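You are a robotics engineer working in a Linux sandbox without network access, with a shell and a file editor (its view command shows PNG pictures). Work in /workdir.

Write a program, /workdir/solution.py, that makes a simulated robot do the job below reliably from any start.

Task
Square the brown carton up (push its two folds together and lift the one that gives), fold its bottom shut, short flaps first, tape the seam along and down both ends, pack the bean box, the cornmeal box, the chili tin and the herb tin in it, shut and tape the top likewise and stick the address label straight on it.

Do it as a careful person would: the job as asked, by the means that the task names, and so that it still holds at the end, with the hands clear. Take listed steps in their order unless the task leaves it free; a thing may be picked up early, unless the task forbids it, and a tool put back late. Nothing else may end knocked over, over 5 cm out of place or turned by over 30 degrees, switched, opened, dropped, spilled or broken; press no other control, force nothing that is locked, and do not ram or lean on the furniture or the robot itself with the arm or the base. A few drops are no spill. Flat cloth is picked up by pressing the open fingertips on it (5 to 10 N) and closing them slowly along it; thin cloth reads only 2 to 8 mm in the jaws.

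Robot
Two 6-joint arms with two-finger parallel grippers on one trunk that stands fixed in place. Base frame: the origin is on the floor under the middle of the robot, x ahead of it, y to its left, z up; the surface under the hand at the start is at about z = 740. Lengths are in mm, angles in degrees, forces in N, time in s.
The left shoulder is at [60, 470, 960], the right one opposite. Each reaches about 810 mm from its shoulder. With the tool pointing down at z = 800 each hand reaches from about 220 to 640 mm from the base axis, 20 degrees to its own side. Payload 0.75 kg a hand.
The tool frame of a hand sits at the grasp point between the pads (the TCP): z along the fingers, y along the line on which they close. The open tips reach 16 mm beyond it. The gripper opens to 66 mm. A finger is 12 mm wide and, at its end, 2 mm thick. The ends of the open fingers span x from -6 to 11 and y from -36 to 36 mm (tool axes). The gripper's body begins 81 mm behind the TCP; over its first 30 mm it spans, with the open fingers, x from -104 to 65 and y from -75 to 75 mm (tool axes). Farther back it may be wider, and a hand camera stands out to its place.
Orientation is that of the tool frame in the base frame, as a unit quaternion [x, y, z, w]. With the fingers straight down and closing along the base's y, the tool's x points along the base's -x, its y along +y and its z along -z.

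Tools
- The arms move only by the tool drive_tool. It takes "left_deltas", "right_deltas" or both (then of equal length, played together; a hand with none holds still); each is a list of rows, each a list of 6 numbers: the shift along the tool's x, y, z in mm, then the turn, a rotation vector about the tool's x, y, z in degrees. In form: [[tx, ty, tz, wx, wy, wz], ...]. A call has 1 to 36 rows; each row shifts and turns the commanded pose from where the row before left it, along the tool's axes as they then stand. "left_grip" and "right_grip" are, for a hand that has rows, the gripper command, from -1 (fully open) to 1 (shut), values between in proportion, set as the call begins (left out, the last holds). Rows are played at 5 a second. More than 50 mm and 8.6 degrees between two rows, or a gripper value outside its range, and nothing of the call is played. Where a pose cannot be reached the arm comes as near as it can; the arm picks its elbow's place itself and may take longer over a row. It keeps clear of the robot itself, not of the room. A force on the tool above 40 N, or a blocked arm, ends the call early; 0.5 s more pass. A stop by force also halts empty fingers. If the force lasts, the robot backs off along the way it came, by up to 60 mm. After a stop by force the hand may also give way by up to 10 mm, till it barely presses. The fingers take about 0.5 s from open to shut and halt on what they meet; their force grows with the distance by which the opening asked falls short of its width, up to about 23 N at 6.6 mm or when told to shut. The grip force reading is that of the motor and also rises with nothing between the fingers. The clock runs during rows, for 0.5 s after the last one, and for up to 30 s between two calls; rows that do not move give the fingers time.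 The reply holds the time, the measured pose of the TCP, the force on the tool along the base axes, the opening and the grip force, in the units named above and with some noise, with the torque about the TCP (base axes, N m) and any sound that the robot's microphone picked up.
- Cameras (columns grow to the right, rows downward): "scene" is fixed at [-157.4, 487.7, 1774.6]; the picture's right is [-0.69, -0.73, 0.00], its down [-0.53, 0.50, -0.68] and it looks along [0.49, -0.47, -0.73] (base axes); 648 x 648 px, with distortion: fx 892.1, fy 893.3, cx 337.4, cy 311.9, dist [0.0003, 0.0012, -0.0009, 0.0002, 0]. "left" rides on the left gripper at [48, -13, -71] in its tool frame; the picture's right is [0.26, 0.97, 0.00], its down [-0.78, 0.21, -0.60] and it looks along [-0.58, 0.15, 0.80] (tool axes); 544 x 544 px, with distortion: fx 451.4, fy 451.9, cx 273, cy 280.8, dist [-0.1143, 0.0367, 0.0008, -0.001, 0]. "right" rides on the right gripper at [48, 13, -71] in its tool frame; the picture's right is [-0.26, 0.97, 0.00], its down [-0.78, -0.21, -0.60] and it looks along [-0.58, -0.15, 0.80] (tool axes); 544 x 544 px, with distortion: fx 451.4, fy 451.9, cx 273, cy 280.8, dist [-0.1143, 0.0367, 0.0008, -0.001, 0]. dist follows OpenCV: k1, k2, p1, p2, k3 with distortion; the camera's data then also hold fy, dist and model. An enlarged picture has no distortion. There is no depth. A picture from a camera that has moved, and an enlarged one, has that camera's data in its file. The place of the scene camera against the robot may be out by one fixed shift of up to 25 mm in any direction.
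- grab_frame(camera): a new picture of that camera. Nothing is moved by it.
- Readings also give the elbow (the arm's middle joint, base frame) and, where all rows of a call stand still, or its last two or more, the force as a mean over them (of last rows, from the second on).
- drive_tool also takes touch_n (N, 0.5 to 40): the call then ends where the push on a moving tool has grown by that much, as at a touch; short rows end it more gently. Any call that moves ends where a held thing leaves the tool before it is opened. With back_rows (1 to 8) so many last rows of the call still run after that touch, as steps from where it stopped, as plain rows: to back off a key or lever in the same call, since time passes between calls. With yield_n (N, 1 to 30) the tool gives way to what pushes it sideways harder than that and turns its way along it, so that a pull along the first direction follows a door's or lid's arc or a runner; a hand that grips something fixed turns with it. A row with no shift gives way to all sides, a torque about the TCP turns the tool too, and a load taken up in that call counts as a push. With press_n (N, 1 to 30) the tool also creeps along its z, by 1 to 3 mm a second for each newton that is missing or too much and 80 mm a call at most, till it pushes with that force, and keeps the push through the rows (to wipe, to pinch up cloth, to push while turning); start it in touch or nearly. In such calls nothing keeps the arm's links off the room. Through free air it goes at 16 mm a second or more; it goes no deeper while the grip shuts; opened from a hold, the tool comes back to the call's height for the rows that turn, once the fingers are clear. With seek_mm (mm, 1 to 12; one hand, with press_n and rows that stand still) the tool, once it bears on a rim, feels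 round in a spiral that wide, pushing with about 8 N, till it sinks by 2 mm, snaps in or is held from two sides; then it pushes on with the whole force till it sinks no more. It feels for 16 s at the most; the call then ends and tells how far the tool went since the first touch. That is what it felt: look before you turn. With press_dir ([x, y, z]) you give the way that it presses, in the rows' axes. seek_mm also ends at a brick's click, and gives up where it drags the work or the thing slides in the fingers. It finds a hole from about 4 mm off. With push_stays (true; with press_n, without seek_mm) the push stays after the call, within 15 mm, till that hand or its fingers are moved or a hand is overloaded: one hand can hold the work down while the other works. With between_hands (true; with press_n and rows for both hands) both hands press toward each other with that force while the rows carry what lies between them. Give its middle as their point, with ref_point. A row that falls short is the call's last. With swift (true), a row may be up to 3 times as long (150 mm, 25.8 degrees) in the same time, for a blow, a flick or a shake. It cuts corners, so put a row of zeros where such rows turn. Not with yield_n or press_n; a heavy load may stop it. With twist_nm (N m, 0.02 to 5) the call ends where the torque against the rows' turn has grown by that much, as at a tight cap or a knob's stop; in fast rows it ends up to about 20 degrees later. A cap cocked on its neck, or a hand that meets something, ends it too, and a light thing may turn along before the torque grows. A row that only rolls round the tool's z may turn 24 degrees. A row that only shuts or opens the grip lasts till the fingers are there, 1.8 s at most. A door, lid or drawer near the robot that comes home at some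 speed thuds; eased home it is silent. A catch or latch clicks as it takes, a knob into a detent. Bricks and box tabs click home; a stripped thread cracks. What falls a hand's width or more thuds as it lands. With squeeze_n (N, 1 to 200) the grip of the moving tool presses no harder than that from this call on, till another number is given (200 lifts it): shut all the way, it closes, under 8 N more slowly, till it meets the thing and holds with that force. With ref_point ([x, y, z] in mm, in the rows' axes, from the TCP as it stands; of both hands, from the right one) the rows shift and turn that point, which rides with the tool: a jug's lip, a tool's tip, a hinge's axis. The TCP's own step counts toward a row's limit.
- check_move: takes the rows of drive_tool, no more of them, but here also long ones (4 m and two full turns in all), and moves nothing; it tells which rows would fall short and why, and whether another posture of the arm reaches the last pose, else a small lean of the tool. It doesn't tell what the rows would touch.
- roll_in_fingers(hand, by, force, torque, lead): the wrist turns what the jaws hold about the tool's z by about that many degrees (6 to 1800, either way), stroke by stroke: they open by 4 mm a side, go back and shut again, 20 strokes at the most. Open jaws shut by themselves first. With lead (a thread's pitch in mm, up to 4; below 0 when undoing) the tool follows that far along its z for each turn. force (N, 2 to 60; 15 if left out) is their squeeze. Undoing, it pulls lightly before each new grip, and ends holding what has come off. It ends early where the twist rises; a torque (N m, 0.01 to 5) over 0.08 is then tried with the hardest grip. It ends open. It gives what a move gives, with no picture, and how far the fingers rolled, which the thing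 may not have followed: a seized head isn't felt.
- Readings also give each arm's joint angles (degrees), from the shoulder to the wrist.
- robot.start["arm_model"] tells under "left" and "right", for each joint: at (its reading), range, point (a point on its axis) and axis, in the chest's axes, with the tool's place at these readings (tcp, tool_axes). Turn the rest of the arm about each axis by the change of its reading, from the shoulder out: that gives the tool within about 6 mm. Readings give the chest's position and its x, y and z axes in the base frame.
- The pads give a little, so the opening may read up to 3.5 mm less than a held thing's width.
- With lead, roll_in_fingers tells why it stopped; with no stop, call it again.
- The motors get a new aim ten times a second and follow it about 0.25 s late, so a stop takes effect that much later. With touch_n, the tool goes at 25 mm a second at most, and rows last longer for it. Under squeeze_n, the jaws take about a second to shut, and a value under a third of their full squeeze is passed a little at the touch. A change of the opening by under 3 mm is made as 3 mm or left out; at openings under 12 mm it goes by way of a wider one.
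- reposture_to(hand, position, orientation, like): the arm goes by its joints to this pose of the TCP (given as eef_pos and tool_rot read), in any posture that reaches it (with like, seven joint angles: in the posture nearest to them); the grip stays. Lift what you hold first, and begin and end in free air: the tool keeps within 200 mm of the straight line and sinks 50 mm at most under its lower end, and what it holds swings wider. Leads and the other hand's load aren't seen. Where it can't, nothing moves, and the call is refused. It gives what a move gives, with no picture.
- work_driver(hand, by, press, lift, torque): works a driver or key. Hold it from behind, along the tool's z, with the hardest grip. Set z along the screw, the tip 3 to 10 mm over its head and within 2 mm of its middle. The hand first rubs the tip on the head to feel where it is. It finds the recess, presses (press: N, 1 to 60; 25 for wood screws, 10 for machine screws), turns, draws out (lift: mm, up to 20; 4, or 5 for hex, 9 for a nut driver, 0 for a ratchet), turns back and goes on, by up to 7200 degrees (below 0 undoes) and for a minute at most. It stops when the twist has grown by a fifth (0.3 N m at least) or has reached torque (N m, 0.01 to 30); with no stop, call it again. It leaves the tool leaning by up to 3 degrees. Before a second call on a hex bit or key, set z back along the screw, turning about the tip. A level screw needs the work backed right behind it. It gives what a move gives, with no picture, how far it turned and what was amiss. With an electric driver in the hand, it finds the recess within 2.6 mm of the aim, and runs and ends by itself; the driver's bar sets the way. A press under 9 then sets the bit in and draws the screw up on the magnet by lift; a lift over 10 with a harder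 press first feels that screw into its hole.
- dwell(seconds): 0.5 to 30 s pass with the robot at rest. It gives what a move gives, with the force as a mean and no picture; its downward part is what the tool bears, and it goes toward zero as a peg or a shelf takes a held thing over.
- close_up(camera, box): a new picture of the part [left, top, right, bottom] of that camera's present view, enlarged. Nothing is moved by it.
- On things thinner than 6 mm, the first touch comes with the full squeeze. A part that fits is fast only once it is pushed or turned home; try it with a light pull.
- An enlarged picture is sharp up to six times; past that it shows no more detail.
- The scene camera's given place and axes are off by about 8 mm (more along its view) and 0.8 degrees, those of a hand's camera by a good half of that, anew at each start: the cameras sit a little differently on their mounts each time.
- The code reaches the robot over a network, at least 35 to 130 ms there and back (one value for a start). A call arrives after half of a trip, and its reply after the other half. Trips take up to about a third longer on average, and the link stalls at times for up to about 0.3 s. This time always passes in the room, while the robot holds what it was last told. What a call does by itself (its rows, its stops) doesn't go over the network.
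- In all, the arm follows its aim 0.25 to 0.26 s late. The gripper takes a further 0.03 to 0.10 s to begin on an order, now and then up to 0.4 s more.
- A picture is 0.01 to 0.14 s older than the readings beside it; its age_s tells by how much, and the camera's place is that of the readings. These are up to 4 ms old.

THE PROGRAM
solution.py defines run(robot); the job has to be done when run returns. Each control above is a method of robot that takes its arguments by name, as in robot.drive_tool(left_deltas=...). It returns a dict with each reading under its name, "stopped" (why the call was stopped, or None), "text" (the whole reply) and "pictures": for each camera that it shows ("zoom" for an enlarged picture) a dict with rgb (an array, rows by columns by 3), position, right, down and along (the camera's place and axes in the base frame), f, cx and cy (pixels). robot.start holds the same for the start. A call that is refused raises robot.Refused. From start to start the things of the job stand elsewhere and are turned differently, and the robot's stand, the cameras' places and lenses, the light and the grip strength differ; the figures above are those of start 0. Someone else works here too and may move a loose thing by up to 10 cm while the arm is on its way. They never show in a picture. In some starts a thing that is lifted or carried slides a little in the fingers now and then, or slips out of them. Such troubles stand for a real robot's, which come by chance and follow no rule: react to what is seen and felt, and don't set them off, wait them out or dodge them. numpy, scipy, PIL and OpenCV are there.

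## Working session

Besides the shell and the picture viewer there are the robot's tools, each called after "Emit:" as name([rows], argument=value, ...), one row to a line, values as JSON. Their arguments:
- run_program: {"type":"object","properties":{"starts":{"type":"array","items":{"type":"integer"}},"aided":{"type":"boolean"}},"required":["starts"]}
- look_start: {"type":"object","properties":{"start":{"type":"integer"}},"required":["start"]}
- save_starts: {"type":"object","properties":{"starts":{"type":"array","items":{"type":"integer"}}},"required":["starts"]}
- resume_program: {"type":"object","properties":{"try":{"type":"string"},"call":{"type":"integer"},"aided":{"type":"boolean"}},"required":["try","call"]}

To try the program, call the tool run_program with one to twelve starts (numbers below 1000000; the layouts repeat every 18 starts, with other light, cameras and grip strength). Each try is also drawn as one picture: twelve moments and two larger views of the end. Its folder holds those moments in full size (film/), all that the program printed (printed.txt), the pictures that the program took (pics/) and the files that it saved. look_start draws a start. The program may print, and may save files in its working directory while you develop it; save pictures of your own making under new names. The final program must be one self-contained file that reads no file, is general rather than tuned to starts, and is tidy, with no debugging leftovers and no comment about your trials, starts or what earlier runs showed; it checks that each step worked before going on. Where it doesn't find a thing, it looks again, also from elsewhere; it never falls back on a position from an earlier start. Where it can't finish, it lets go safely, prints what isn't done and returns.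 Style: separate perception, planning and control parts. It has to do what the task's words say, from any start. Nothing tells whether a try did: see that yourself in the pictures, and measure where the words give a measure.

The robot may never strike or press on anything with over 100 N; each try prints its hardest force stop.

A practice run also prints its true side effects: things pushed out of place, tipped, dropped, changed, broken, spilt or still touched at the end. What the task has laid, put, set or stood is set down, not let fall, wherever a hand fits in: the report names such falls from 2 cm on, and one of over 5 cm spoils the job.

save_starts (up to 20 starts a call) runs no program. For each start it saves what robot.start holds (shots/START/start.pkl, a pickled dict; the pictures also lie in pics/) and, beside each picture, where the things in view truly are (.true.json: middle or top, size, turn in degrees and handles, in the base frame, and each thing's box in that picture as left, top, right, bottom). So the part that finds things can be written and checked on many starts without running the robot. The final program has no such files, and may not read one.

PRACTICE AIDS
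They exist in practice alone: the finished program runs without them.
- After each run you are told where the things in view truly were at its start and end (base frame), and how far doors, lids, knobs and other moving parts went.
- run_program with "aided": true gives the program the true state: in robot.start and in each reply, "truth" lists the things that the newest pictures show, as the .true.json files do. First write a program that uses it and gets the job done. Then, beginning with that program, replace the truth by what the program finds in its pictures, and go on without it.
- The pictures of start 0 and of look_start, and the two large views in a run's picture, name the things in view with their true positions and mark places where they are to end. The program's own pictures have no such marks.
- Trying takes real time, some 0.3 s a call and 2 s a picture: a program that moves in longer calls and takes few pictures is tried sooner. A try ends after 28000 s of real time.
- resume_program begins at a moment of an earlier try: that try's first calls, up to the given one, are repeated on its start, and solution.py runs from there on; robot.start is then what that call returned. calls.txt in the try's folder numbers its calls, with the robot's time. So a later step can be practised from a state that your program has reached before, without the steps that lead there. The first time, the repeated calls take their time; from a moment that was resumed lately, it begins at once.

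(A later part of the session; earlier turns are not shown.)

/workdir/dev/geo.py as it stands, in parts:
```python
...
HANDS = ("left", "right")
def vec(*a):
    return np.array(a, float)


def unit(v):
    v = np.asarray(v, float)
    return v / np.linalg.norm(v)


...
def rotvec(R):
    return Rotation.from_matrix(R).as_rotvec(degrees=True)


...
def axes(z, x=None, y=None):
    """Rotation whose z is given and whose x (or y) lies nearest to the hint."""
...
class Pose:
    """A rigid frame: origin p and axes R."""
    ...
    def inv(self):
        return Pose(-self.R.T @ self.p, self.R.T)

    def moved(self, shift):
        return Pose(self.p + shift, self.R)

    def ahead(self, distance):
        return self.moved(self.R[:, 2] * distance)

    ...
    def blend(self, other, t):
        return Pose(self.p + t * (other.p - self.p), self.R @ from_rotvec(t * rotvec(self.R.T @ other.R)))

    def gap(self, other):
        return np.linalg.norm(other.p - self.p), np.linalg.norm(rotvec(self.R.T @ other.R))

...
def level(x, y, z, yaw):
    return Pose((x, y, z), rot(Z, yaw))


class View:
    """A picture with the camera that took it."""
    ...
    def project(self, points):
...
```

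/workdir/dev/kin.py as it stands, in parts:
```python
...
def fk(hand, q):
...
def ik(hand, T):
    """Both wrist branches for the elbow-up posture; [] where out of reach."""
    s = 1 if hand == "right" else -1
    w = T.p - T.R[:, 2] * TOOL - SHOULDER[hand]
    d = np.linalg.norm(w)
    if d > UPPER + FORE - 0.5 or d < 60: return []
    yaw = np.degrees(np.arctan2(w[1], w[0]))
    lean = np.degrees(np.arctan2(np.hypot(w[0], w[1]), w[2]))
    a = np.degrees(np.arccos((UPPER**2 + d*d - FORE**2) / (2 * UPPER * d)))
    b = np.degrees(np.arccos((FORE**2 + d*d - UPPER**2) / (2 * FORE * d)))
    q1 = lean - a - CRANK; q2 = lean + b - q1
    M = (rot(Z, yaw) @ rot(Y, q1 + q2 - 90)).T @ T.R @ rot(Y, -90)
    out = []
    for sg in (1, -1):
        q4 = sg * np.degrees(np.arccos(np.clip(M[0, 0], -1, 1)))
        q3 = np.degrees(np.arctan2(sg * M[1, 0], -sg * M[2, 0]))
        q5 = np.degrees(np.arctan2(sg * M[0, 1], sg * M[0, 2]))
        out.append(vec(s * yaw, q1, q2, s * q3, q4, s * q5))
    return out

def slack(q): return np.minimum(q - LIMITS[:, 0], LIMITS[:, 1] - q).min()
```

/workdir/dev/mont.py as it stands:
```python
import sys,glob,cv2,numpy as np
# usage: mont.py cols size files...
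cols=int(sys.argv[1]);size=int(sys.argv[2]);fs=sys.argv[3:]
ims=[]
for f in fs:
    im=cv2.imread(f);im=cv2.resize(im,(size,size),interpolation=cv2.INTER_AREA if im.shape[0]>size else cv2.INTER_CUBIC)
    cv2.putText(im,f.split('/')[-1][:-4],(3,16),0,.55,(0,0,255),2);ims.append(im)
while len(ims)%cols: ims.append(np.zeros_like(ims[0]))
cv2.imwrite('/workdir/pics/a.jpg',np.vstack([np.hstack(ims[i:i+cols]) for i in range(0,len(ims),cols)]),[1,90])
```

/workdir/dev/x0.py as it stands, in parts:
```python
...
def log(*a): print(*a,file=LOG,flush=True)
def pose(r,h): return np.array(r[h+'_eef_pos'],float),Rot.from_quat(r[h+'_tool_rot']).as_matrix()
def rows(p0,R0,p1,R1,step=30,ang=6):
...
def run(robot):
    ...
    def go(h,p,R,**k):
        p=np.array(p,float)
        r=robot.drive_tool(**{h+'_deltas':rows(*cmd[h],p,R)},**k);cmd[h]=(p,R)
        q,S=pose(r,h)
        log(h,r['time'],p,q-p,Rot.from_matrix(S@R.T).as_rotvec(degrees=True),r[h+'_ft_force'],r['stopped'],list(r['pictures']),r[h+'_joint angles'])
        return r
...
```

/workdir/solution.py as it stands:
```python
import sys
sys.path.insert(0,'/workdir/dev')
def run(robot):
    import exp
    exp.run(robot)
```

```bash
cd /workdir
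cat > dev/dv.py <<'E'
from kin import *
import pickle, os, sys, traceback
np.set_printoptions(precision=1,suppress=True,linewidth=220)
LOG=None
def log(*a):
    global LOG
    if LOG is None: LOG=open('log.txt','a')
    print(*a,file=LOG,flush=True)
DOWN=axes(-Z,x=-X)
FRICTION=vec(.19,.43,.52,.18,.2,.24)
def trace(start,goals,step=30,ang=6):
    out=[]
    for g in goals:
        d,a=start.gap(g); n=max(1,int(np.ceil(max(d/step,a/ang))))
        out+=[start.blend(g,(i+1)/n) for i in range(n)]; start=g
    return out
def jpath(h,q0,q1,step=38,ang=7):
    n=1
    while True:
        P=[fk(h,q0+(q1-q0)*i/n)[0] for i in range(n+1)]
        if all(a.gap(b)[0]<=step and a.gap(b)[1]<=ang for a,b in zip(P,P[1:])): return P[1:]
        n+=1
def near(h,T,q,m=0):
    S=[x for x in ik(h,T) if slack(x)>m]
    return min(S,key=lambda x:np.abs(x-q).sum()) if S else None
class Rig:
    def __init__(s,robot,resume=None):
        s.robot=robot; s.r=robot.start; s.n=0; s.calls=0; s.truth={}; s.hist={}; s.quiet=False; s.mem={}
        s.aim={h:s.pose(h) for h in HANDS}; s.cmd=dict(s.aim); s.lead={h:np.zeros(6) for h in HANDS}; s.qa={h:s.q(h) for h in HANDS}
        if resume:
            H=pickle.load(open(f'/workdir/runs/{resume[0]}/hist.pkl','rb'))
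            s.calls=resume[1]; s.aim,s.cmd,s.lead,s.qa,s.mem=pickle.loads(H[s.calls]); s.hist={k:v for k,v in H.items() if k<=s.calls}
        s.note(robot.start)
    def note(s,r):
        for t in r.get('truth') or []: s.truth[t['name']]=t
    def pose(s,h): return Pose(s.r[h+'_eef_pos'],Rotation.from_quat(s.r[h+'_tool_rot']).as_matrix())
    def q(s,h): return np.delete(np.array(s.r[h+'_joint angles'],float),2)
    def force(s,h): return np.array(s.r.get(h+'_mean force',s.r[h+'_ft_force']),float)
    def done(s):
        s.calls+=1; s.hist[s.calls]=pickle.dumps((s.aim,s.cmd,s.lead,s.qa,s.mem)); pickle.dump(s.hist,open('hist.pkl','wb'))
    def play(s,paths,grip=None,**k):
        n=max(map(len,paths.values()))
        paths={h:p+[p[-1]]*(n-len(p)) for h,p in paths.items()}
        for h,p in paths.items():
            q=s.qa[h]
            for i,g in enumerate(p):
                q2=near(h,g,q)
                if q2 is None or np.abs(q2-q).max()>45:
                    log('UNREACHABLE',h,i,n,g.p,q,ik(h,g)); raise RuntimeError('unreachable')
                q=q2
        for i in range(0,n,36):
            a=dict(k)
            for h,p in paths.items():
                rows=[]
                for g in p[i:i+36]:
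                    q=near(h,g,s.qa[h]); s.lead[h]=np.clip(s.lead[h]+2*(q-s.qa[h]),-FRICTION,FRICTION); s.qa[h]=q; s.aim[h]=g
                    c=fk(h,q+s.lead[h])[0]; d=s.cmd[h].inv()@c; rows.append([*map(float,d.p.round(4)),*map(float,rotvec(d.R).round(4))]); s.cmd[h]=c
                a[h+'_deltas']=rows
                if grip and h in grip: a[h+'_grip']=grip[h]
            s.r=r=s.robot.drive_tool(**a); s.note(r)
            if not s.quiet:
              for h in paths:
                m=s.pose(h)
                log(f"#{s.calls+1} {h[0]}",m.p.round(),'e',m.p-s.aim[h].p,rotvec(m.R@s.aim[h].R.T).round(),'F',s.force(h).round(),'M',r[h+'_moment'],'op',r[h+'_opening'],'q',s.q(h).astype(int))
            extra={x:r[x] for x in r if x not in('text','time','truth','pictures','stops so far') and not x.startswith(('stopped in','left_','right_','chest','left joints','right joints')) and r[x] is not None}
            if extra: log('   ',extra)
            if r['stopped'] or any('out of reach' in x for x in r) or 'press_n' in k or 'yield_n' in k:
                for h in paths: s.sync(h)
            s.done()
            if r['stopped']: return False
        return True
    def sync(s,h):
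        s.cmd[h]=s.aim[h]=s.pose(h); s.lead[h]=np.zeros(6); s.qa[h]=near(h,s.aim[h],s.q(h),-5)
    def go(s,left=None,right=None,step=30,ang=6,hold=0,**k):
        P={}
        for h,g in(('left',left),('right',right)):
            if g is not None:
                P[h]=trace(s.aim[h],g if isinstance(g,list) else [g],step,ang); P[h]+=[P[h][-1]]*hold
        return s.play(P,**k)
    def swing(s,left=None,right=None,step=38,ang=7,**k):
        P={}
        for h,g in(('left',left),('right',right)):
            if g is not None:
                q=s.qa[h]; P[h]=[]
                for t in (g if isinstance(g,list) else [g]):
                    S=[x for x in ik(h,t) if slack(x)>0 and x[4]*q[4]>0] if isinstance(t,Pose) else [t]
                    if not S: log('UNREACHABLE swing',h,t.p,ik(h,t)); raise RuntimeError('unreachable')
                    P[h]+=jpath(h,q,S[0],step,ang); q=S[0]
        return s.play(P,**k)
    def grip(s,h,v,rows=3,**k): return s.play({h:[s.aim[h]]*rows},grip={h:v},**k)
    def look(s,cam='scene',name=None,box=None):
        r=s.robot.close_up(camera=cam,box=[int(b) for b in box]) if box is not None else s.robot.grab_frame(camera=cam)
        s.note(r); p=r['pictures']['zoom' if box is not None else cam]; s.n+=1
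        name=f'v{s.n:02d}_{name or cam}'
        cv2.imwrite(name+'.png',p['rgb'][:,:,::-1]); pickle.dump(dict(pic=p,truth=r.get('truth'),r={k:v for k,v in s.r.items() if k!='pictures'},cam=cam),open(name+'.pkl','wb'))
        s.done(); return View(p)
    def peek(s,c,rad=250,name=None):
        if 'scene' not in s.mem: s.mem['scene']=View(s.robot.start['pictures']['scene']); s.mem['scene'].rgb=None
        v=s.mem['scene']; u=v.project(c); w=min(324,rad*v.K[0,0]/np.linalg.norm(c-v.pose.p)); u=np.clip(u,w,648-w)
        return s.look('scene',name,[u[0]-w,u[1]-w,u[0]+w,u[1]+w])
    def carton(s):
        t=s.truth.get('brown carton',{})
        log('   carton',t.get('centre'),t.get('yaw'),t.get('tilt'),'in',s.truth.get('brown carton inside',{}).get('top'),' '.join(f"{''.join(w[0] for w in k[13:].replace('back','k').split()[:2])}={v['now']:.0f}" for k,v in sorted(s.truth.items()) if 'now' in v))
    def gun(s):
        t=s.truth.get('red tape gun',{}); log('   gun',t.get('centre'),t.get('yaw'),t.get('tilt'),t.get('handles'),t.get('size'))
def camera_on(h):
    sg=1 if h=='right' else -1
    return Pose((48,13*sg,-71),axes((-.58,-.15*sg,.80),x=(-.26*sg,.97,0)))
def look_at(h,target,direction,dist,xhint):
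    d=unit(direction)
    return Pose(np.array(target)-d*dist,axes(d,y=xhint))@camera_on(h).inv()
def load(f):
    d=pickle.load(open(f,'rb')); v=View(d['pic']); v.truth={t['name']:t for t in d['truth'] or []}; v.r=d['r']; return v
E
cat > dev/exp.py <<'E'
from dv import *
def run(robot):
    g=Rig(robot); g.peek(vec(400,-400,800))
    G=level(536.4,-533,769,5)
    b=np.radians(0)
    T=G@Pose((-180,32.6,-2),axes((np.sin(b),0,-np.cos(b)),x=-X))
    g.swing(right=T.ahead(-120),left=Pose((420,420,950),DOWN))
    g.look('right')
    g.go(right=T.ahead(-40));g.look('right')
    g.go(right=T,step=15,hold=3);g.look('right')
    g.grip('right',1,5);g.peek(T.p,200);g.gun()
    g.go(right=T.moved(Z*30),step=6,hold=3);g.peek(T.p,200);g.gun()
    g.go(right=T.moved(Z*120),step=15,hold=3);g.peek(T.p+Z*60,250);g.gun()
    g.grip('right',1,15);g.look('right');g.gun()
E
cat > last <<'E'
#!/bin/bash
# last [cols size]: print log of newest run and montage
d=$(ls -d /workdir/runs/* | tail -1); echo $d; cd $d; cut -c1-${W:-230} log.txt | tail -${N:-60}; tail -5 printed.txt | cut -c1-300
if [ -n "$1" ]; then c=$1; s=$2; shift; shift; /workdir/py /workdir/dev/mont.py $c $s ${@:-v*.png}; fi
E
chmod +x last
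```

```text
(no output)
```

Emit:
run_program(starts=[11], aided=true)

```text
start 11: the program ran to its end; ended at 17 s after 15 calls; force stops 0; side effects: parcel gun is still touched; picture: runs/006_start11/film.png
truly, at the start (base frame, mm): brown carton middle [372.0, -107.0, 742.0], turned -90.0 degrees; bean box middle [430.0, 91.0, 760.0], turned -176.0 degrees; brown carton inside top [327.0, -107.0, 818.0], turned -90.0 degrees; cornmeal box middle [554.0, 62.0, 760.0], turned -156.0 degrees; chili tin middle [297.0, 93.0, 760.0], turned 0.0 degrees; herb tin middle [383.0, 175.0, 760.0], turned -113.0 degrees; address label middle [502.0, 193.0, 815.0], turned -90.0 degrees; label feeder middle [528.0, 193.0, 777.0], turned -90.0 degrees; brown carton left bottom flap middle [287.0, -72.0, 748.0], turned to 0.0 degrees (shut 90.0, open 0.0); brown carton left wall middle [372.0, -72.0, 748.0], turned to 2.0 degrees (shut 90.0, open 0.0); brown carton front bottom flap middle [283.0, -107.0, 742.0], turned to 0.0 degrees (shut 90.0, open 0.0); brown carton back wall middle [372.0, -257.0, 751.0], turned to 178.0 degrees (shut 90.0, open 0.0); brown carton back bottom flap middle [283.0, -257.0, 751.0], turned to 0.0 degrees (shut 90.0, open 0.0); brown carton left top flap middle [457.0, -72.0, 748.0], turned to 0.0 degrees (shut 90.0, open 0.0); brown carton front top flap middle [461.0, -107.0, 742.0], turned to 0.0 degrees (shut 90.0, open 0.0); wooden tray middle [347.0, 440.0, 752.0], turned -90.0 degrees
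truly, at the end (base frame, mm): brown carton middle [372.0, -107.0, 742.0], turned -90.0 degrees; bean box middle [430.0, 91.0, 760.0], turned -176.0 degrees; brown carton inside top [327.0, -107.0, 818.0], turned -90.0 degrees; cornmeal box middle [554.0, 62.0, 760.0], turned -156.0 degrees; chili tin middle [297.0, 93.0, 760.0], turned 0.0 degrees; herb tin middle [383.0, 175.0, 760.0], turned -113.0 degrees; address label middle [502.0, 193.0, 815.0], turned -90.0 degrees; red tape gun middle [388.0, -490.0, 871.0], turned 9.0 degrees; wooden tray middle [347.0, 440.0, 752.0], turned -90.0 degrees; brown carton right bottom flap middle [287.0, -292.0, 744.0], turned to -0.0 degrees (shut 90.0, open 0.0); brown carton back wall middle [372.0, -257.0, 751.0], turned to 178.0 degrees (shut 90.0, open 0.0); brown carton back bottom flap middle [283.0, -257.0, 751.0], turned to 0.0 degrees (shut 90.0, open 0.0); label feeder middle [528.0, 193.0, 777.0], turned -90.0 degrees; brown carton back top flap middle [461.0, -257.0, 751.0], turned to 0.0 degrees (shut 90.0, open 0.0); brown carton front bottom flap middle [283.0, -107.0, 742.0], turned to 0.0 degrees (shut 90.0, open 0.0); brown carton front top flap middle [461.0, -107.0, 742.0], turned to 0.0 degrees (shut 90.0, open 0.0)
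truly, parts that move: brown carton left bottom flap turns from 90 (shut) to 0 (open) degrees: 0 at the start, 0 to 0 on the way, 0 at the end; brown carton left wall turns from 90 (shut) to 0 (open) degrees: 2 at the start, 2 to 2 on the way, 2 at the end; brown carton front bottom flap turns from 90 (shut) to 0 (open) degrees: 0 at the start, 0 to 0 on the way, 0 at the end; brown carton back wall turns from 90 (shut) to 0 (open) degrees: 178 at the start, 178 to 178 on the way, 178 at the end; brown carton back bottom flap turns from 90 (shut) to 0 (open) degrees: 0 at the start, 0 to 0 on the way, 0 at the end; brown carton left top flap turns from 90 (shut) to 0 (open) degrees: 0 at the start, 0 to 0 on the way, 0 at the end; brown carton front top flap turns from 90 (shut) to 0 (open) degrees: 0 at the start, 0 to 0 on the way, 0 at the end; brown carton right bottom flap turns from 90 (shut) to 0 (open) degrees: -0 at the start, -0 to -0 on the way, -0 at the end
```

```bash
cd /workdir; ./last 4 400
```

```text
/workdir/runs/006_start11
#2 l [418. 418. 948.] e [-1.7 -2.  -2.2] [-0.  0.  0.] F [ 4. -0.  1.] M [-0.01, 0.07, 0.03] op 66.1 q [  8   4 106   0  69   8]
#2 r [ 354. -513.  883.] e [-0.3  2.8 -4.1] [ 1.  1. -0.] F [ 3. -1. -1.] M [0.0, 0.03, -0.02] op 66.1 q [ -9   0 126   1  54 -14]
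#4 r [ 352. -512.  807.] e [-2.4  3.7 -0.2] [ 1.  0. -0.] F [ 0. -0.  1.] M [-0.01, 0.03, -0.04] op 66.1 q [ -9  10 132   2  37 -15]
#6 r [ 352. -512.  764.] e [-2.5  3.7 -2.6] [ 1.  0. -0.] F [ 0. -0.  2.] M [0.0, 0.05, 0.0] op 66.1 q [ -9  18 132   2  29 -15]
#8 r [ 352. -513.  764.] e [-2.   3.4 -2.7] [ 1.  0. -0.] F [ 0. -0.  1.] M [-0.25, -0.17, -0.1] op 22.8 q [ -9  18 132   2  29 -15]
   gun [390.0, -492.0, 769.0] 4.0 0 [[298.0, -516.0, 769.0]] [307.0, 125.0, 58.0]
#10 r [ 350. -512.  791.] e [-4.6  4.1 -6. ] [1. 1. 0.] F [-1. -0. -7.] M [-0.13, 0.18, 0.06] op 21.7 q [ -9  13 132   2  35 -15]
   gun [387.0, -488.0, 790.0] 9.0 8 [[298.0, -520.0, 803.0]] [307.0, 125.0, 58.0]
#12 r [ 349. -512.  879.] e [-5.2  4.1 -8.2] [1. 1. 0.] F [-0. -0. -7.] M [-0.1, 0.23, 0.02] op 22.0 q [ -9   0 127   1  54 -15]
   gun [387.0, -490.0, 872.0] 9.0 17 [[301.0, -521.0, 899.0]] [307.0, 125.0, 58.0]
#14 r [ 350. -512.  880.] e [-4.4  3.8 -7.4] [1. 1. 0.] F [ 0. -0. -7.] M [-0.1, 0.22, 0.03] op 21.7 q [ -9   0 127   1  54 -15]
   gun [388.0, -490.0, 871.0] 9.0 20 [[304.0, -521.0, 903.0]] [307.0, 125.0, 58.0]
```

View /workdir/pics/a.jpg

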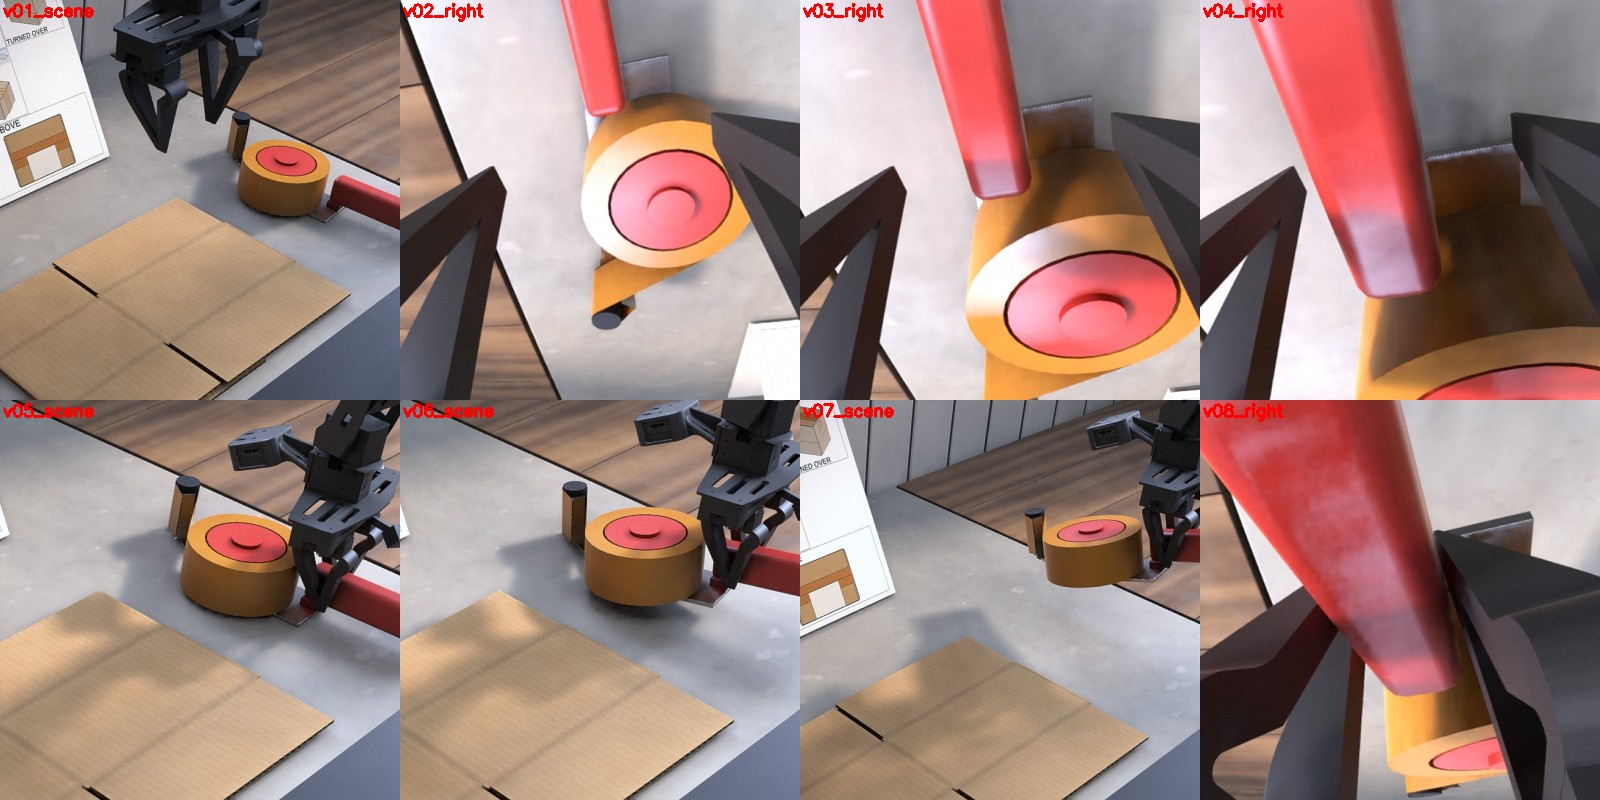

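```bash
cd /workdir; cat > dev/exp.py <<'E'
from dv import *
def run(robot):
    g=Rig(robot); g.peek(vec(400,-400,800))
    G=level(536.4,-533,769,5)
    b=np.radians(40)
    T=G@Pose((-182,29.6,-5),axes((np.sin(b),0,-np.cos(b)),x=-X))
    H=Pose((400,-50,950),axes(Y,x=Z))
    g.swing(right=Pose((400,-100,950),DOWN),left=look_at('left',vec(400,-100,1000),(0,-1,-.1),260,-Z))
    g.look('left')
    g.swing(right=Pose((400,-100,950),rot(Z,80)@DOWN),grip={'right':0});g.look('left')
    g.swing(right=T.moved(Z*100),left=Pose((420,420,950),DOWN),grip={'right':-1})
    g.go(right=T.moved(Z*30));g.look('right')
    g.go(right=T,step=15,hold=3)
    g.grip('right',1,5);g.peek(T.p,120);g.gun()
    g.go(right=T.moved(Z*30),step=6,hold=3);g.peek(T.p,200);g.gun()
    g.go(right=T.moved(Z*120),step=15,hold=3);g.peek(T.p+Z*120,150);g.gun()
    g.grip('right',1,25);g.look('right');g.gun()
E
```

```text
(no output)
```

Emit:
run_program(starts=[11], aided=true)

```text
start 11: the program crashed; ended at 15 s after 8 calls; force stops 0; side effects: none; picture: runs/007_start11/film.png
truly, at the start (base frame, mm): brown carton middle [372.0, -107.0, 742.0], turned -90.0 degrees; bean box middle [430.0, 91.0, 760.0], turned -176.0 degrees; brown carton inside top [327.0, -107.0, 818.0], turned -90.0 degrees; cornmeal box middle [554.0, 62.0, 760.0], turned -156.0 degrees; chili tin middle [297.0, 93.0, 760.0], turned 0.0 degrees; herb tin middle [383.0, 175.0, 760.0], turned -113.0 degrees; address label middle [502.0, 193.0, 815.0], turned -90.0 degrees; label feeder middle [528.0, 193.0, 777.0], turned -90.0 degrees; brown carton left bottom flap middle [287.0, -72.0, 748.0], turned to 0.0 degrees (shut 90.0, open 0.0); brown carton left wall middle [372.0, -72.0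, 748.0], turned to 2.0 degrees (shut 90.0, open 0.0); brown carton front bottom flap middle [283.0, -107.0, 742.0], turned to 0.0 degrees (shut 90.0, open 0.0); brown carton back wall middle [372.0, -257.0, 751.0], turned to 178.0 degrees (shut 90.0, open 0.0); brown carton back bottom flap middle [283.0, -257.0, 751.0], turned to 0.0 degrees (shut 90.0, open 0.0); brown carton left top flap middle [457.0, -72.0, 748.0], turned to 0.0 degrees (shut 90.0, open 0.0); brown carton front top flap middle [461.0, -107.0, 742.0], turned to 0.0 degrees (shut 90.0, open 0.0); wooden tray middle [347.0, 440.0, 752.0], turned -90.0 degrees
truly, at the end (base frame, mm): brown carton middle [372.0, -107.0, 742.0], turned -90.0 degrees; bean box middle [430.0, 91.0, 760.0], turned -176.0 degrees; brown carton inside top [327.0, -107.0, 818.0], turned -90.0 degrees; cornmeal box middle [554.0, 62.0, 760.0], turned -156.0 degrees; chili tin middle [297.0, 93.0, 760.0], turned 0.0 degrees; herb tin middle [383.0, 175.0, 760.0], turned -113.0 degrees; address label middle [502.0, 193.0, 815.0], turned -90.0 degrees; red tape gun middle [391.0, -495.0, 769.0], turned 5.0 degrees; wooden tray middle [347.0, 440.0, 752.0], turned -90.0 degrees; brown carton right bottom flap middle [287.0, -292.0, 744.0], turned to -0.0 degrees (shut 90.0, open 0.0); brown carton back wall middle [372.0, -257.0, 751.0], turned to 178.0 degrees (shut 90.0, open 0.0); brown carton back bottom flap middle [283.0, -257.0, 751.0], turned to 0.0 degrees (shut 90.0, open 0.0); brown carton back top flap middle [461.0, -257.0, 751.0], turned to 0.0 degrees (shut 90.0, open 0.0); label feeder middle [528.0, 193.0, 777.0], turned -90.0 degrees; brown carton front bottom flap middle [283.0, -107.0, 742.0], turned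 to 0.0 degrees (shut 90.0, open 0.0); brown carton front top flap middle [461.0, -107.0, 742.0], turned to 0.0 degrees (shut 90.0, open 0.0)
truly, parts that move: brown carton left bottom flap turns from 90 (shut) to 0 (open) degrees: 0 at the start, 0 to 0 on the way, 0 at the end; brown carton left wall turns from 90 (shut) to 0 (open) degrees: 2 at the start, 2 to 2 on the way, 2 at the end; brown carton front bottom flap turns from 90 (shut) to 0 (open) degrees: 0 at the start, 0 to 0 on the way, 0 at the end; brown carton back wall turns from 90 (shut) to 0 (open) degrees: 178 at the start, 178 to 178 on the way, 178 at the end; brown carton back bottom flap turns from 90 (shut) to 0 (open) degrees: 0 at the start, 0 to 0 on the way, 0 at the end; brown carton left top flap turns from 90 (shut) to 0 (open) degrees: 0 at the start, 0 to 0 on the way, 0 at the end; brown carton front top flap turns from 90 (shut) to 0 (open) degrees: 0 at the start, 0 to 0 on the way, 0 at the end; brown carton back top flap turns from 90 (shut) to 0 (open) degrees: 0 at the start, 0 to 0 on the way, 0 at the end
Traceback (most recent call last):
  File "solution.py", line 5, in run
    exp.run(robot)
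    ~~~~~~~^^^^^^^
  File "/workdir/dev/exp.py", line 13, in run
    g.go(right=T,step=15,hold=3)
    ~~~~^^^^^^^^^^^^^^^^^^^^^^^^
  File "/workdir/dev/dv.py", line 79, in go
    return s.play(P,**k)
           ~~~~~~^^^^^^^
  File "/workdir/dev/dv.py", line 49, in play
    log('UNREACHABLE',h,i,n,g.p,q,ik(h,g)); raise RuntimeError('unreachable')
                                            ^^^^^^^^^^^^^^^^^^^^^^^^^^^^^^^^^
RuntimeError: unreachable
```

```bash
cd /workdir; ./last 4 480
```

```text
/workdir/runs/007_start11
#2 l [ 401.   73. 1020.] e [1.2 0.9 0.4] [0. 0. 0.] F [2. 0. 2.] M [0.08, 0.05, -0.04] op 66.1 q [ 33  37 105 133  97  15]
#2 r [402. -98. 949.] e [ 1.6  1.5 -1.2] [ 0. -0. -0.] F [-4. -4. -1.] M [0.0, -0.01, -0.04] op 66.1 q [47 31 65  0 82 47]
#4 r [402. -98. 949.] e [ 1.7  2.  -1.1] [ 0. -0. -0.] F [-2. -1. -0.] M [0.0, -0.02, -0.08] op 32.9 q [ 47  31  65   0  82 -32]
#6 l [418. 420. 946.] e [-2.4  0.3 -3.6] [-0.  0.  0.] F [ 4. -2. -1.] M [-0.04, 0.03, 0.04] op 66.1 q [  7   4 106   0  69   7]
#6 r [ 352. -514.  860.] e [-0.5  5.5 -3.5] [1. 0. 0.] F [ 3.  0. -1.] M [0.03, -0.02, -0.02] op 66.1 q [ -19   -8  156  103   17 -122]
#7 r [ 352. -514.  792.] e [-1.   5.9 -2.5] [1. 0. 0.] F [0. 0. 2.] M [0.01, 0.05, -0.01] op 66.1 q [ -19   12  157  146   30 -168]
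UNREACHABLE right 0 5 [ 352.5 -519.4  779. ] [ -20.2   11.6  157.6  147.3   30.5 -170.9] [array([ -20.2,   16.6,  157.3,  151.1,   34.5, -175.3]), array([-20.2,  16.6, 157.3, -28.9, -34.5,   4.7])]
           ~~~~~~^^^^^^^
  File "/workdir/dev/dv.py", line 49, in play
    log('UNREACHABLE',h,i,n,g.p,q,ik(h,g)); raise RuntimeError('unreachable')
                                            ^^^^^^^^^^^^^^^^^^^^^^^^^^^^^^^^^
RuntimeError: unreachable
```

View /workdir/pics/a.jpg

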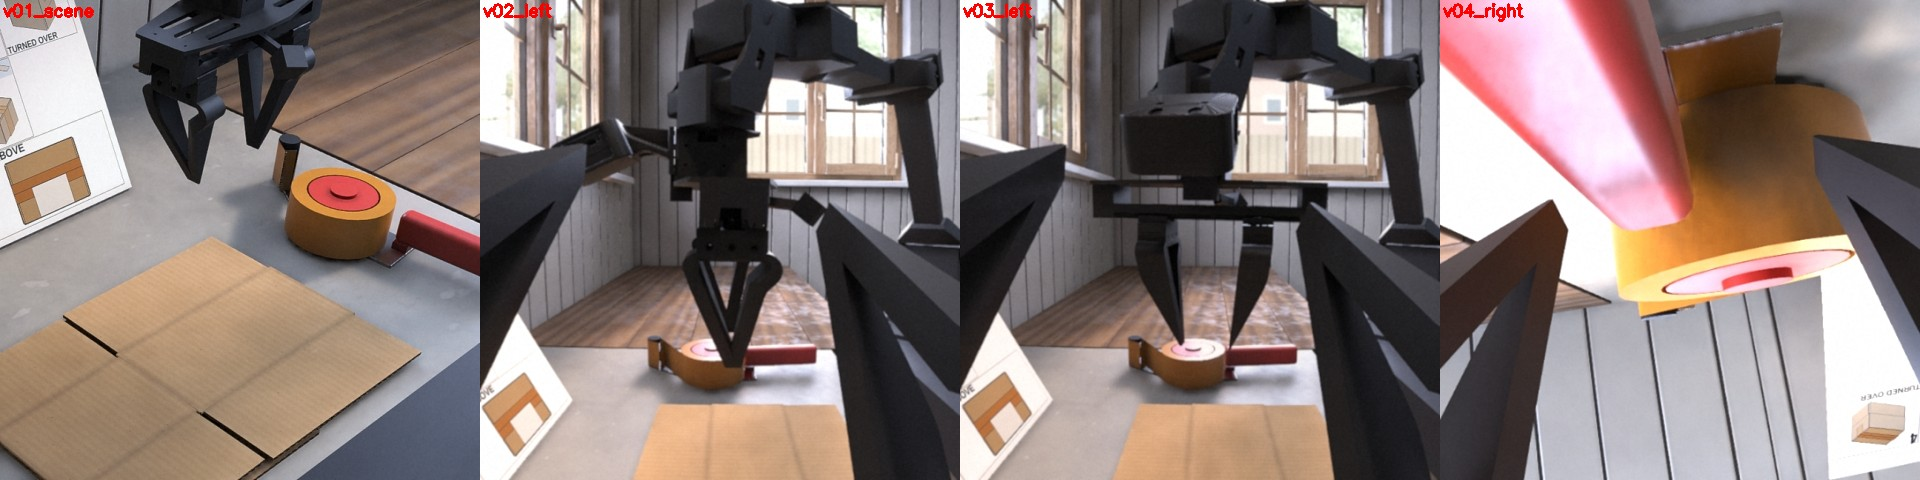

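```bash
cd /workdir; cat > dev/exp.py <<'E'
from dv import *
def gunframe(g):
    t=g.truth['red tape gun']; return level(*t['centre'],t['yaw'])@Pose((141.5,-50.5,0))
def run(robot):
    g=Rig(robot); g.peek(vec(400,-400,800)); g.quiet=True
    G=level(536.4,-533,769,5)
    for i,(bd,x,z) in enumerate([(0,-186,-9),(22,-186,-10),(-18,-196,-10)]):
        b=np.radians(bd); log('BETA',bd)
        T=G@Pose((x,29.6,z),axes((np.sin(b),0,-np.cos(b)),x=-X))
        g.swing(right=T.moved(Z*100),left=Pose((420,420,950),DOWN),grip={'right':-1})
        g.go(right=T.moved(Z*30));g.quiet=False
        g.go(right=T,step=15,hold=3)
        g.grip('right',1,5);g.peek(T.p,120);g.gun()
        g.go(right=T.moved(Z*60),step=10,hold=3);g.peek(T.p,200);g.gun()
        g.grip('right',1,25);g.peek(T.p+Z*60,120);g.gun();g.quiet=True
        g.go(right=T.moved(Z*2),step=10,hold=3);g.grip('right',-1);g.go(right=T.moved(Z*100));g.look('right');g.gun()
        G=gunframe(g)
E
```

```text
(no output)
```

Emit:
run_program(starts=[11], aided=true)

```text
start 11: the program ran to its end; ended at 61 s after 40 calls; force stops 1, the hardest at 41 N; side effects: none; picture: runs/008_start11/film.png
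truly, at the start (base frame, mm): brown carton middle [372.0, -107.0, 742.0], turned -90.0 degrees; bean box middle [430.0, 91.0, 760.0], turned -176.0 degrees; brown carton inside top [327.0, -107.0, 818.0], turned -90.0 degrees; cornmeal box middle [554.0, 62.0, 760.0], turned -156.0 degrees; chili tin middle [297.0, 93.0, 760.0], turned 0.0 degrees; herb tin middle [383.0, 175.0, 760.0], turned -113.0 degrees; address label middle [502.0, 193.0, 815.0], turned -90.0 degrees; label feeder middle [528.0, 193.0, 777.0], turned -90.0 degrees; brown carton left bottom flap middle [287.0, -72.0, 748.0], turned to 0.0 degrees (shut 90.0, open 0.0); brown carton left wall middle [372.0, -72.0, 748.0], turned to 2.0 degrees (shut 90.0, open 0.0); brown carton front bottom flap middle [283.0, -107.0, 742.0], turned to 0.0 degrees (shut 90.0, open 0.0); brown carton back wall middle [372.0, -257.0, 751.0], turned to 178.0 degrees (shut 90.0, open 0.0); brown carton back bottom flap middle [283.0, -257.0, 751.0], turned to 0.0 degrees (shut 90.0, open 0.0); brown carton left top flap middle [457.0, -72.0, 748.0], turned to 0.0 degrees (shut 90.0, open 0.0); brown carton front top flap middle [461.0, -107.0, 742.0], turned to 0.0 degrees (shut 90.0, open 0.0); wooden tray middle [347.0, 440.0, 752.0], turned -90.0 degrees
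truly, at the end (base frame, mm): brown carton middle [372.0, -107.0, 742.0], turned -90.0 degrees; bean box middle [430.0, 91.0, 760.0], turned -176.0 degrees; brown carton inside top [327.0, -107.0, 818.0], turned -90.0 degrees; cornmeal box middle [554.0, 62.0, 760.0], turned -156.0 degrees; chili tin middle [297.0, 93.0, 760.0], turned 0.0 degrees; herb tin middle [383.0, 175.0, 760.0], turned -113.0 degrees; address label middle [502.0, 193.0, 815.0], turned -90.0 degrees; red tape gun middle [389.0, -487.0, 769.0], turned 11.0 degrees; wooden tray middle [347.0, 440.0, 752.0], turned -90.0 degrees; brown carton back wall middle [372.0, -257.0, 751.0], turned to 178.0 degrees (shut 90.0, open 0.0); brown carton back bottom flap middle [283.0, -257.0, 751.0], turned to 0.0 degrees (shut 90.0, open 0.0); brown carton back top flap middle [461.0, -257.0, 751.0], turned to 0.0 degrees (shut 90.0, open 0.0); label feeder middle [528.0, 193.0, 777.0], turned -90.0 degrees; brown carton front bottom flap middle [283.0, -107.0, 742.0], turned to 0.0 degrees (shut 90.0, open 0.0); brown carton front top flap middle [461.0, -107.0, 742.0], turned to 0.0 degrees (shut 90.0, open 0.0)
truly, parts that move: brown carton left bottom flap turns from 90 (shut) to 0 (open) degrees: 0 at the start, 0 to 0 on the way, 0 at the end; brown carton left wall turns from 90 (shut) to 0 (open) degrees: 2 at the start, 2 to 2 on the way, 2 at the end; brown carton front bottom flap turns from 90 (shut) to 0 (open) degrees: 0 at the start, 0 to 0 on the way, 0 at the end; brown carton back wall turns from 90 (shut) to 0 (open) degrees: 178 at the start, 178 to 178 on the way, 178 at the end; brown carton back bottom flap turns from 90 (shut) to 0 (open) degrees: 0 at the start, 0 to 0 on the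 way, 0 at the end; brown carton left top flap turns from 90 (shut) to 0 (open) degrees: 0 at the start, 0 to 0 on the way, 0 at the end; brown carton front top flap turns from 90 (shut) to 0 (open) degrees: 0 at the start, 0 to 0 on the way, 0 at the end; brown carton right bottom flap turns from 90 (shut) to 0 (open) degrees: -0 at the start, -0 to -0 on the way, -0 at the end
```

```bash
cd /workdir; ./last 3 400 v02* v06* v10* v04* v08* v12*
```

```text
/workdir/runs/008_start11
BETA 0
#4 r [ 347. -515.  759.] e [-1.9  4.5 -1. ] [ 1.  0. -1.] F [ 1. -0.  2.] M [-0.06, 0.03, -0.04] op 66.1 q [ -9  18 133   2  27 -16]
#5 r [ 346. -516.  758.] e [-2.1  3.9 -1.5] [ 1.  0. -0.] F [ 1. -1.  3.] M [0.19, 0.26, -0.06] op 20.3 q [ -9  18 133   2  27 -16]
   gun [390.0, -492.0, 769.0] 7.0 0 [[300.0, -521.0, 769.0]] [307.0, 125.0, 58.0]
#7 r [ 344. -515.  813.] e [-4.7  4.4 -6.8] [ 1.  1. -0.] F [-0. -0. -7.] M [-0.15, 0.14, 0.02] op 19.9 q [ -9   8 132   1  40 -16]
   gun [390.0, -491.0, 810.0] 8.0 18 [[304.0, -520.0, 839.0]] [307.0, 125.0, 58.0]
#9 r [ 346. -515.  815.] e [-2.9  4.3 -5.2] [ 1.  1. -0.] F [-0.  0. -6.] M [-0.13, 0.26, 0.02] op 19.9 q [ -9   8 132   1  40 -16]
   gun [391.0, -491.0, 811.0] 8.0 19 [[306.0, -520.0, 841.0]] [307.0, 125.0, 58.0]
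   gun [390.0, -495.0, 769.0] 8.0 0 [[300.0, -525.0, 769.0]] [307.0, 125.0, 58.0]
BETA 22
#17 r [ 346. -516.  758.] e [-2.8  5.7 -1.1] [ 1. -0.  1.] F [-12.  -1.  20.] M [0.66, 0.52, 0.64] op 66.1 q [ -16   16  148  112   10 -136]
#18 r [ 349. -519.  759.] e [ 0.2  2.9 -0.3] [ 1. -1. -1.] F [-10.  -1.  21.] M [-0.32, -0.06, -0.12] op 21.7 q [ -16   16  148  114   11 -136]
    {'stopped': 'stopped in row 1 (right hand): the force on the tool passed its limit at 41 N (the readings are from after the stop); the commanded pose is now the measured one'}
   gun [394.0, -489.0, 769.0] 10.0 0 [[305.0, -523.0, 769.0]] [307.0, 125.0, 58.0]
#20 r [ 344. -520.  814.] e [-5.3  1.6 -5.1] [0. 1. 0.] F [ 0.  0. -7.] M [-0.21, 0.27, 0.01] op 21.7 q [-16   1 147  37  14 -59]
   gun [388.0, -489.0, 813.0] 13.0 13 [[303.0, -526.0, 835.0]] [307.0, 125.0, 58.0]
#22 r [ 345. -520.  815.] e [-3.9  1.4 -3.8] [0. 1. 0.] F [ 0. -0. -7.] M [-0.18, 0.24, 0.03] op 21.7 q [-16   1 147  37  14 -59]
   gun [389.0, -490.0, 815.0] 13.0 13 [[304.0, -526.0, 836.0]] [307.0, 125.0, 58.0]
   gun [389.0, -483.0, 769.0] 8.0 0 [[299.0, -513.0, 769.0]] [307.0, 125.0, 58.0]
BETA -18
#30 r [ 335. -512.  756.] e [-3.2 -0.4 -2.5] [-0.  1.  0.] F [-1.  0.  1.] M [0.04, 0.04, -0.01] op 66.1 q [ -5  26 122  -5  49  -9]
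#31 r [ 335. -512.  756.] e [-2.7 -0.5 -2.7] [ 0.  1. -0.] F [ 1. -0.  4.] M [0.23, 0.23, -0.06] op 21.7 q [ -5  26 122  -5  49  -9]
   gun [390.0, -486.0, 769.0] 10.0 0 [[301.0, -519.0, 769.0]] [307.0, 125.0, 58.0]
#33 r [ 334. -512.  815.] e [-3.9 -0.2 -4.1] [-0.  1. -0.] F [-0. -0. -6.] M [-0.22, 0.08, -0.04] op 21.7 q [ -5  16 122  -4  59 -10]
   gun [390.0, -485.0, 807.0] 10.0 17 [[305.0, -518.0, 835.0]] [307.0, 125.0, 58.0]
#35 r [ 335. -512.  816.] e [-2.5 -0.3 -2.9] [-0.  1. -0.] F [-0. -0. -5.] M [-0.17, 0.1, -0.05] op 21.7 q [ -5  16 122  -4  59 -10]
   gun [391.0, -485.0, 808.0] 10.0 18 [[307.0, -518.0, 836.0]] [307.0, 125.0, 58.0]
   gun [389.0, -487.0, 769.0] 11.0 0 [[301.0, -522.0, 769.0]] [307.0, 125.0, 58.0]Traceback (most recent call last):
  File "/workdir/dev/mont.py", line 6, in <module>
    im=cv2.imread(f);im=cv2.resize(im,(size,size),interpolation=cv2.INTER_AREA if im.shape[0]>size else cv2.INTER_CUBIC)
                                                                                  ^^^^^^^^
AttributeError: 'NoneType' object has no attribute 'shape'
```

View /workdir/pics/a.jpg

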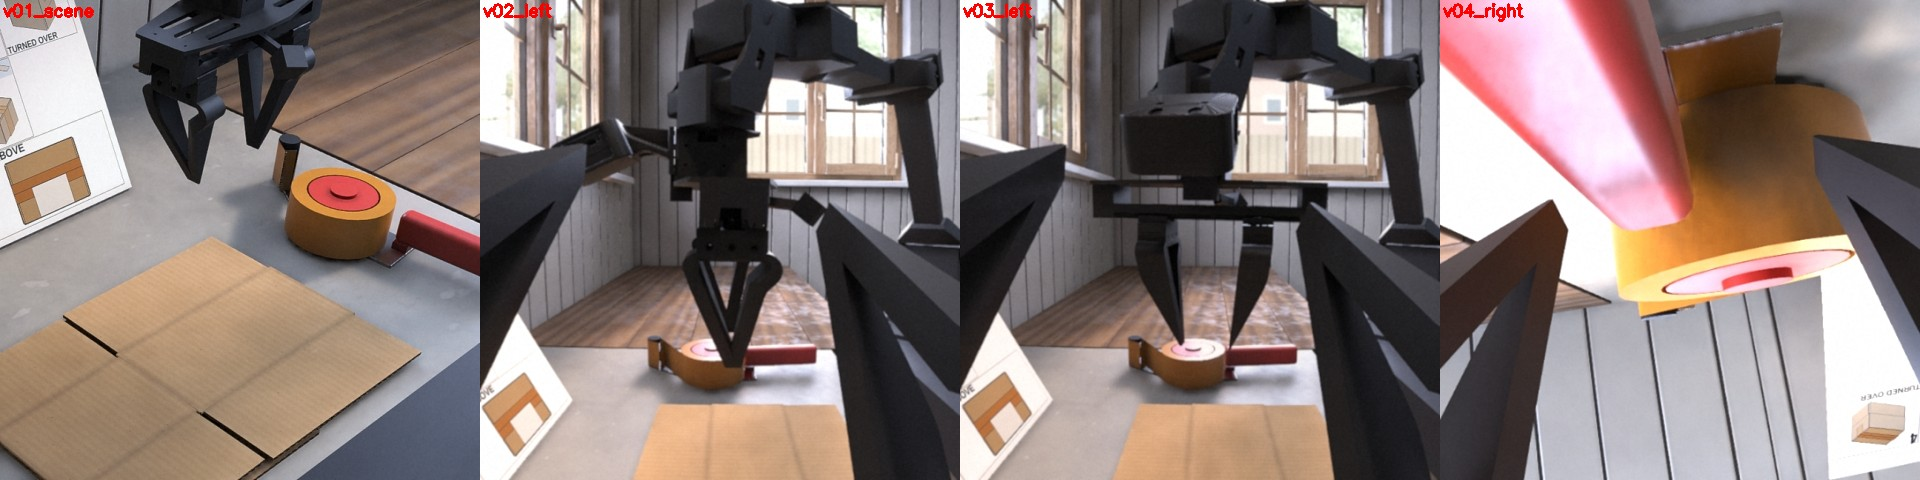

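```bash
cd /workdir; sed -i 's/fs=sys.argv\[3:\]/fs=[f for f in sys.argv[3:] if f.endswith(".png")]/' dev/mont.py; N=1 ./last 3 400 'v02*' 'v06*' 'v10*' 'v04*' 'v08*' 'v12*'
```

```text
/workdir/runs/008_start11
   gun [389.0, -487.0, 769.0] 11.0 0 [[301.0, -522.0, 769.0]] [307.0, 125.0, 58.0]
```

View /workdir/pics/a.jpg

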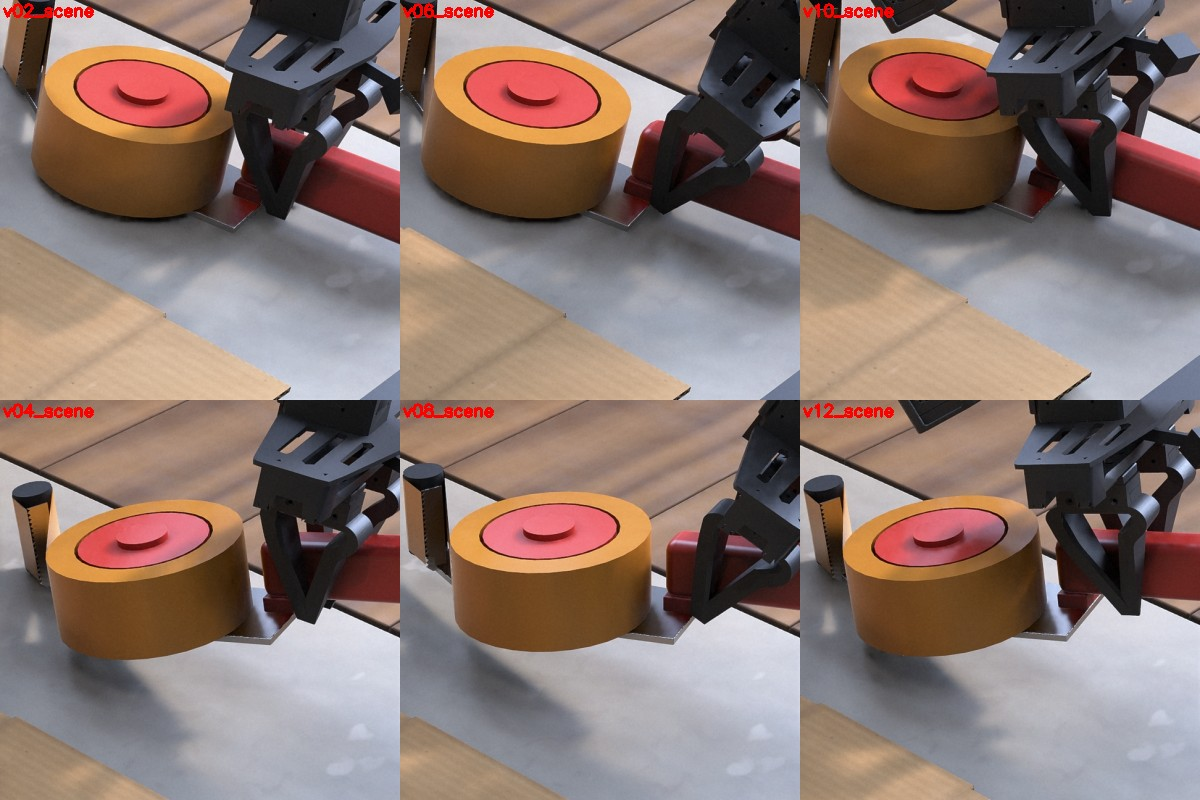

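```bash
cd /workdir; cat >> dev/dv.py <<'E'
def gunframe(g):
    t=g.truth['red tape gun']; return Pose(t['centre'],rot(Z,t['yaw'])@rot(Y,t['tilt']))@Pose((141.5,-50.5,0))
def gunpose(p,d,theta):
    """roller centre p, pull direction d (horizontal), handle raised by theta"""
    d=unit(d); gz=np.cross(Z,d); t=np.radians(theta)
    return Pose(p,axes(gz,x=-d*np.cos(t)-Z*np.sin(t)))
E
cat > dev/exp.py <<'E'
from dv import *
def run(robot):
    g=Rig(robot); g.peek(vec(400,-400,800)); g.quiet=True
    G=level(536.4,-533,769,3)
    b=np.radians(8)
    T=G@Pose((-184,24,-9),axes((np.sin(b),0,-np.cos(b)),x=-X))
    g.swing(right=T.moved(Z*100),left=Pose((420,420,950),DOWN),grip={'right':-1})
    g.go(right=T.moved(Z*30));g.quiet=False
    g.go(right=T,step=15,hold=3)
    g.grip('right',1,5)
    g.go(right=T.moved(Z*180),step=15,hold=10);g.peek(T.p+Z*160,200);g.gun()
    g.grip('right',1,15);g.look('right');g.gun()
    G=gunframe(g); H=G.inv()@g.pose('right'); log(H.p,H.R[:,2]*100,H.R[:,1]*100); g.mem['H']=H
    A=gunpose((450,-290,830),-X,70)
    g.swing(right=A@H,left=look_at('left',vec(400,-290,790),(0,-1,-.5),330,X-Z),step=25,ang=5); g.peek(A.p+Z*100,250); g.gun(); log(A@[-141.5,50.5,0],A@[-235.4,32.6,0])
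    g.look('left');g.look('right')
E
```

```text
(no output)
```

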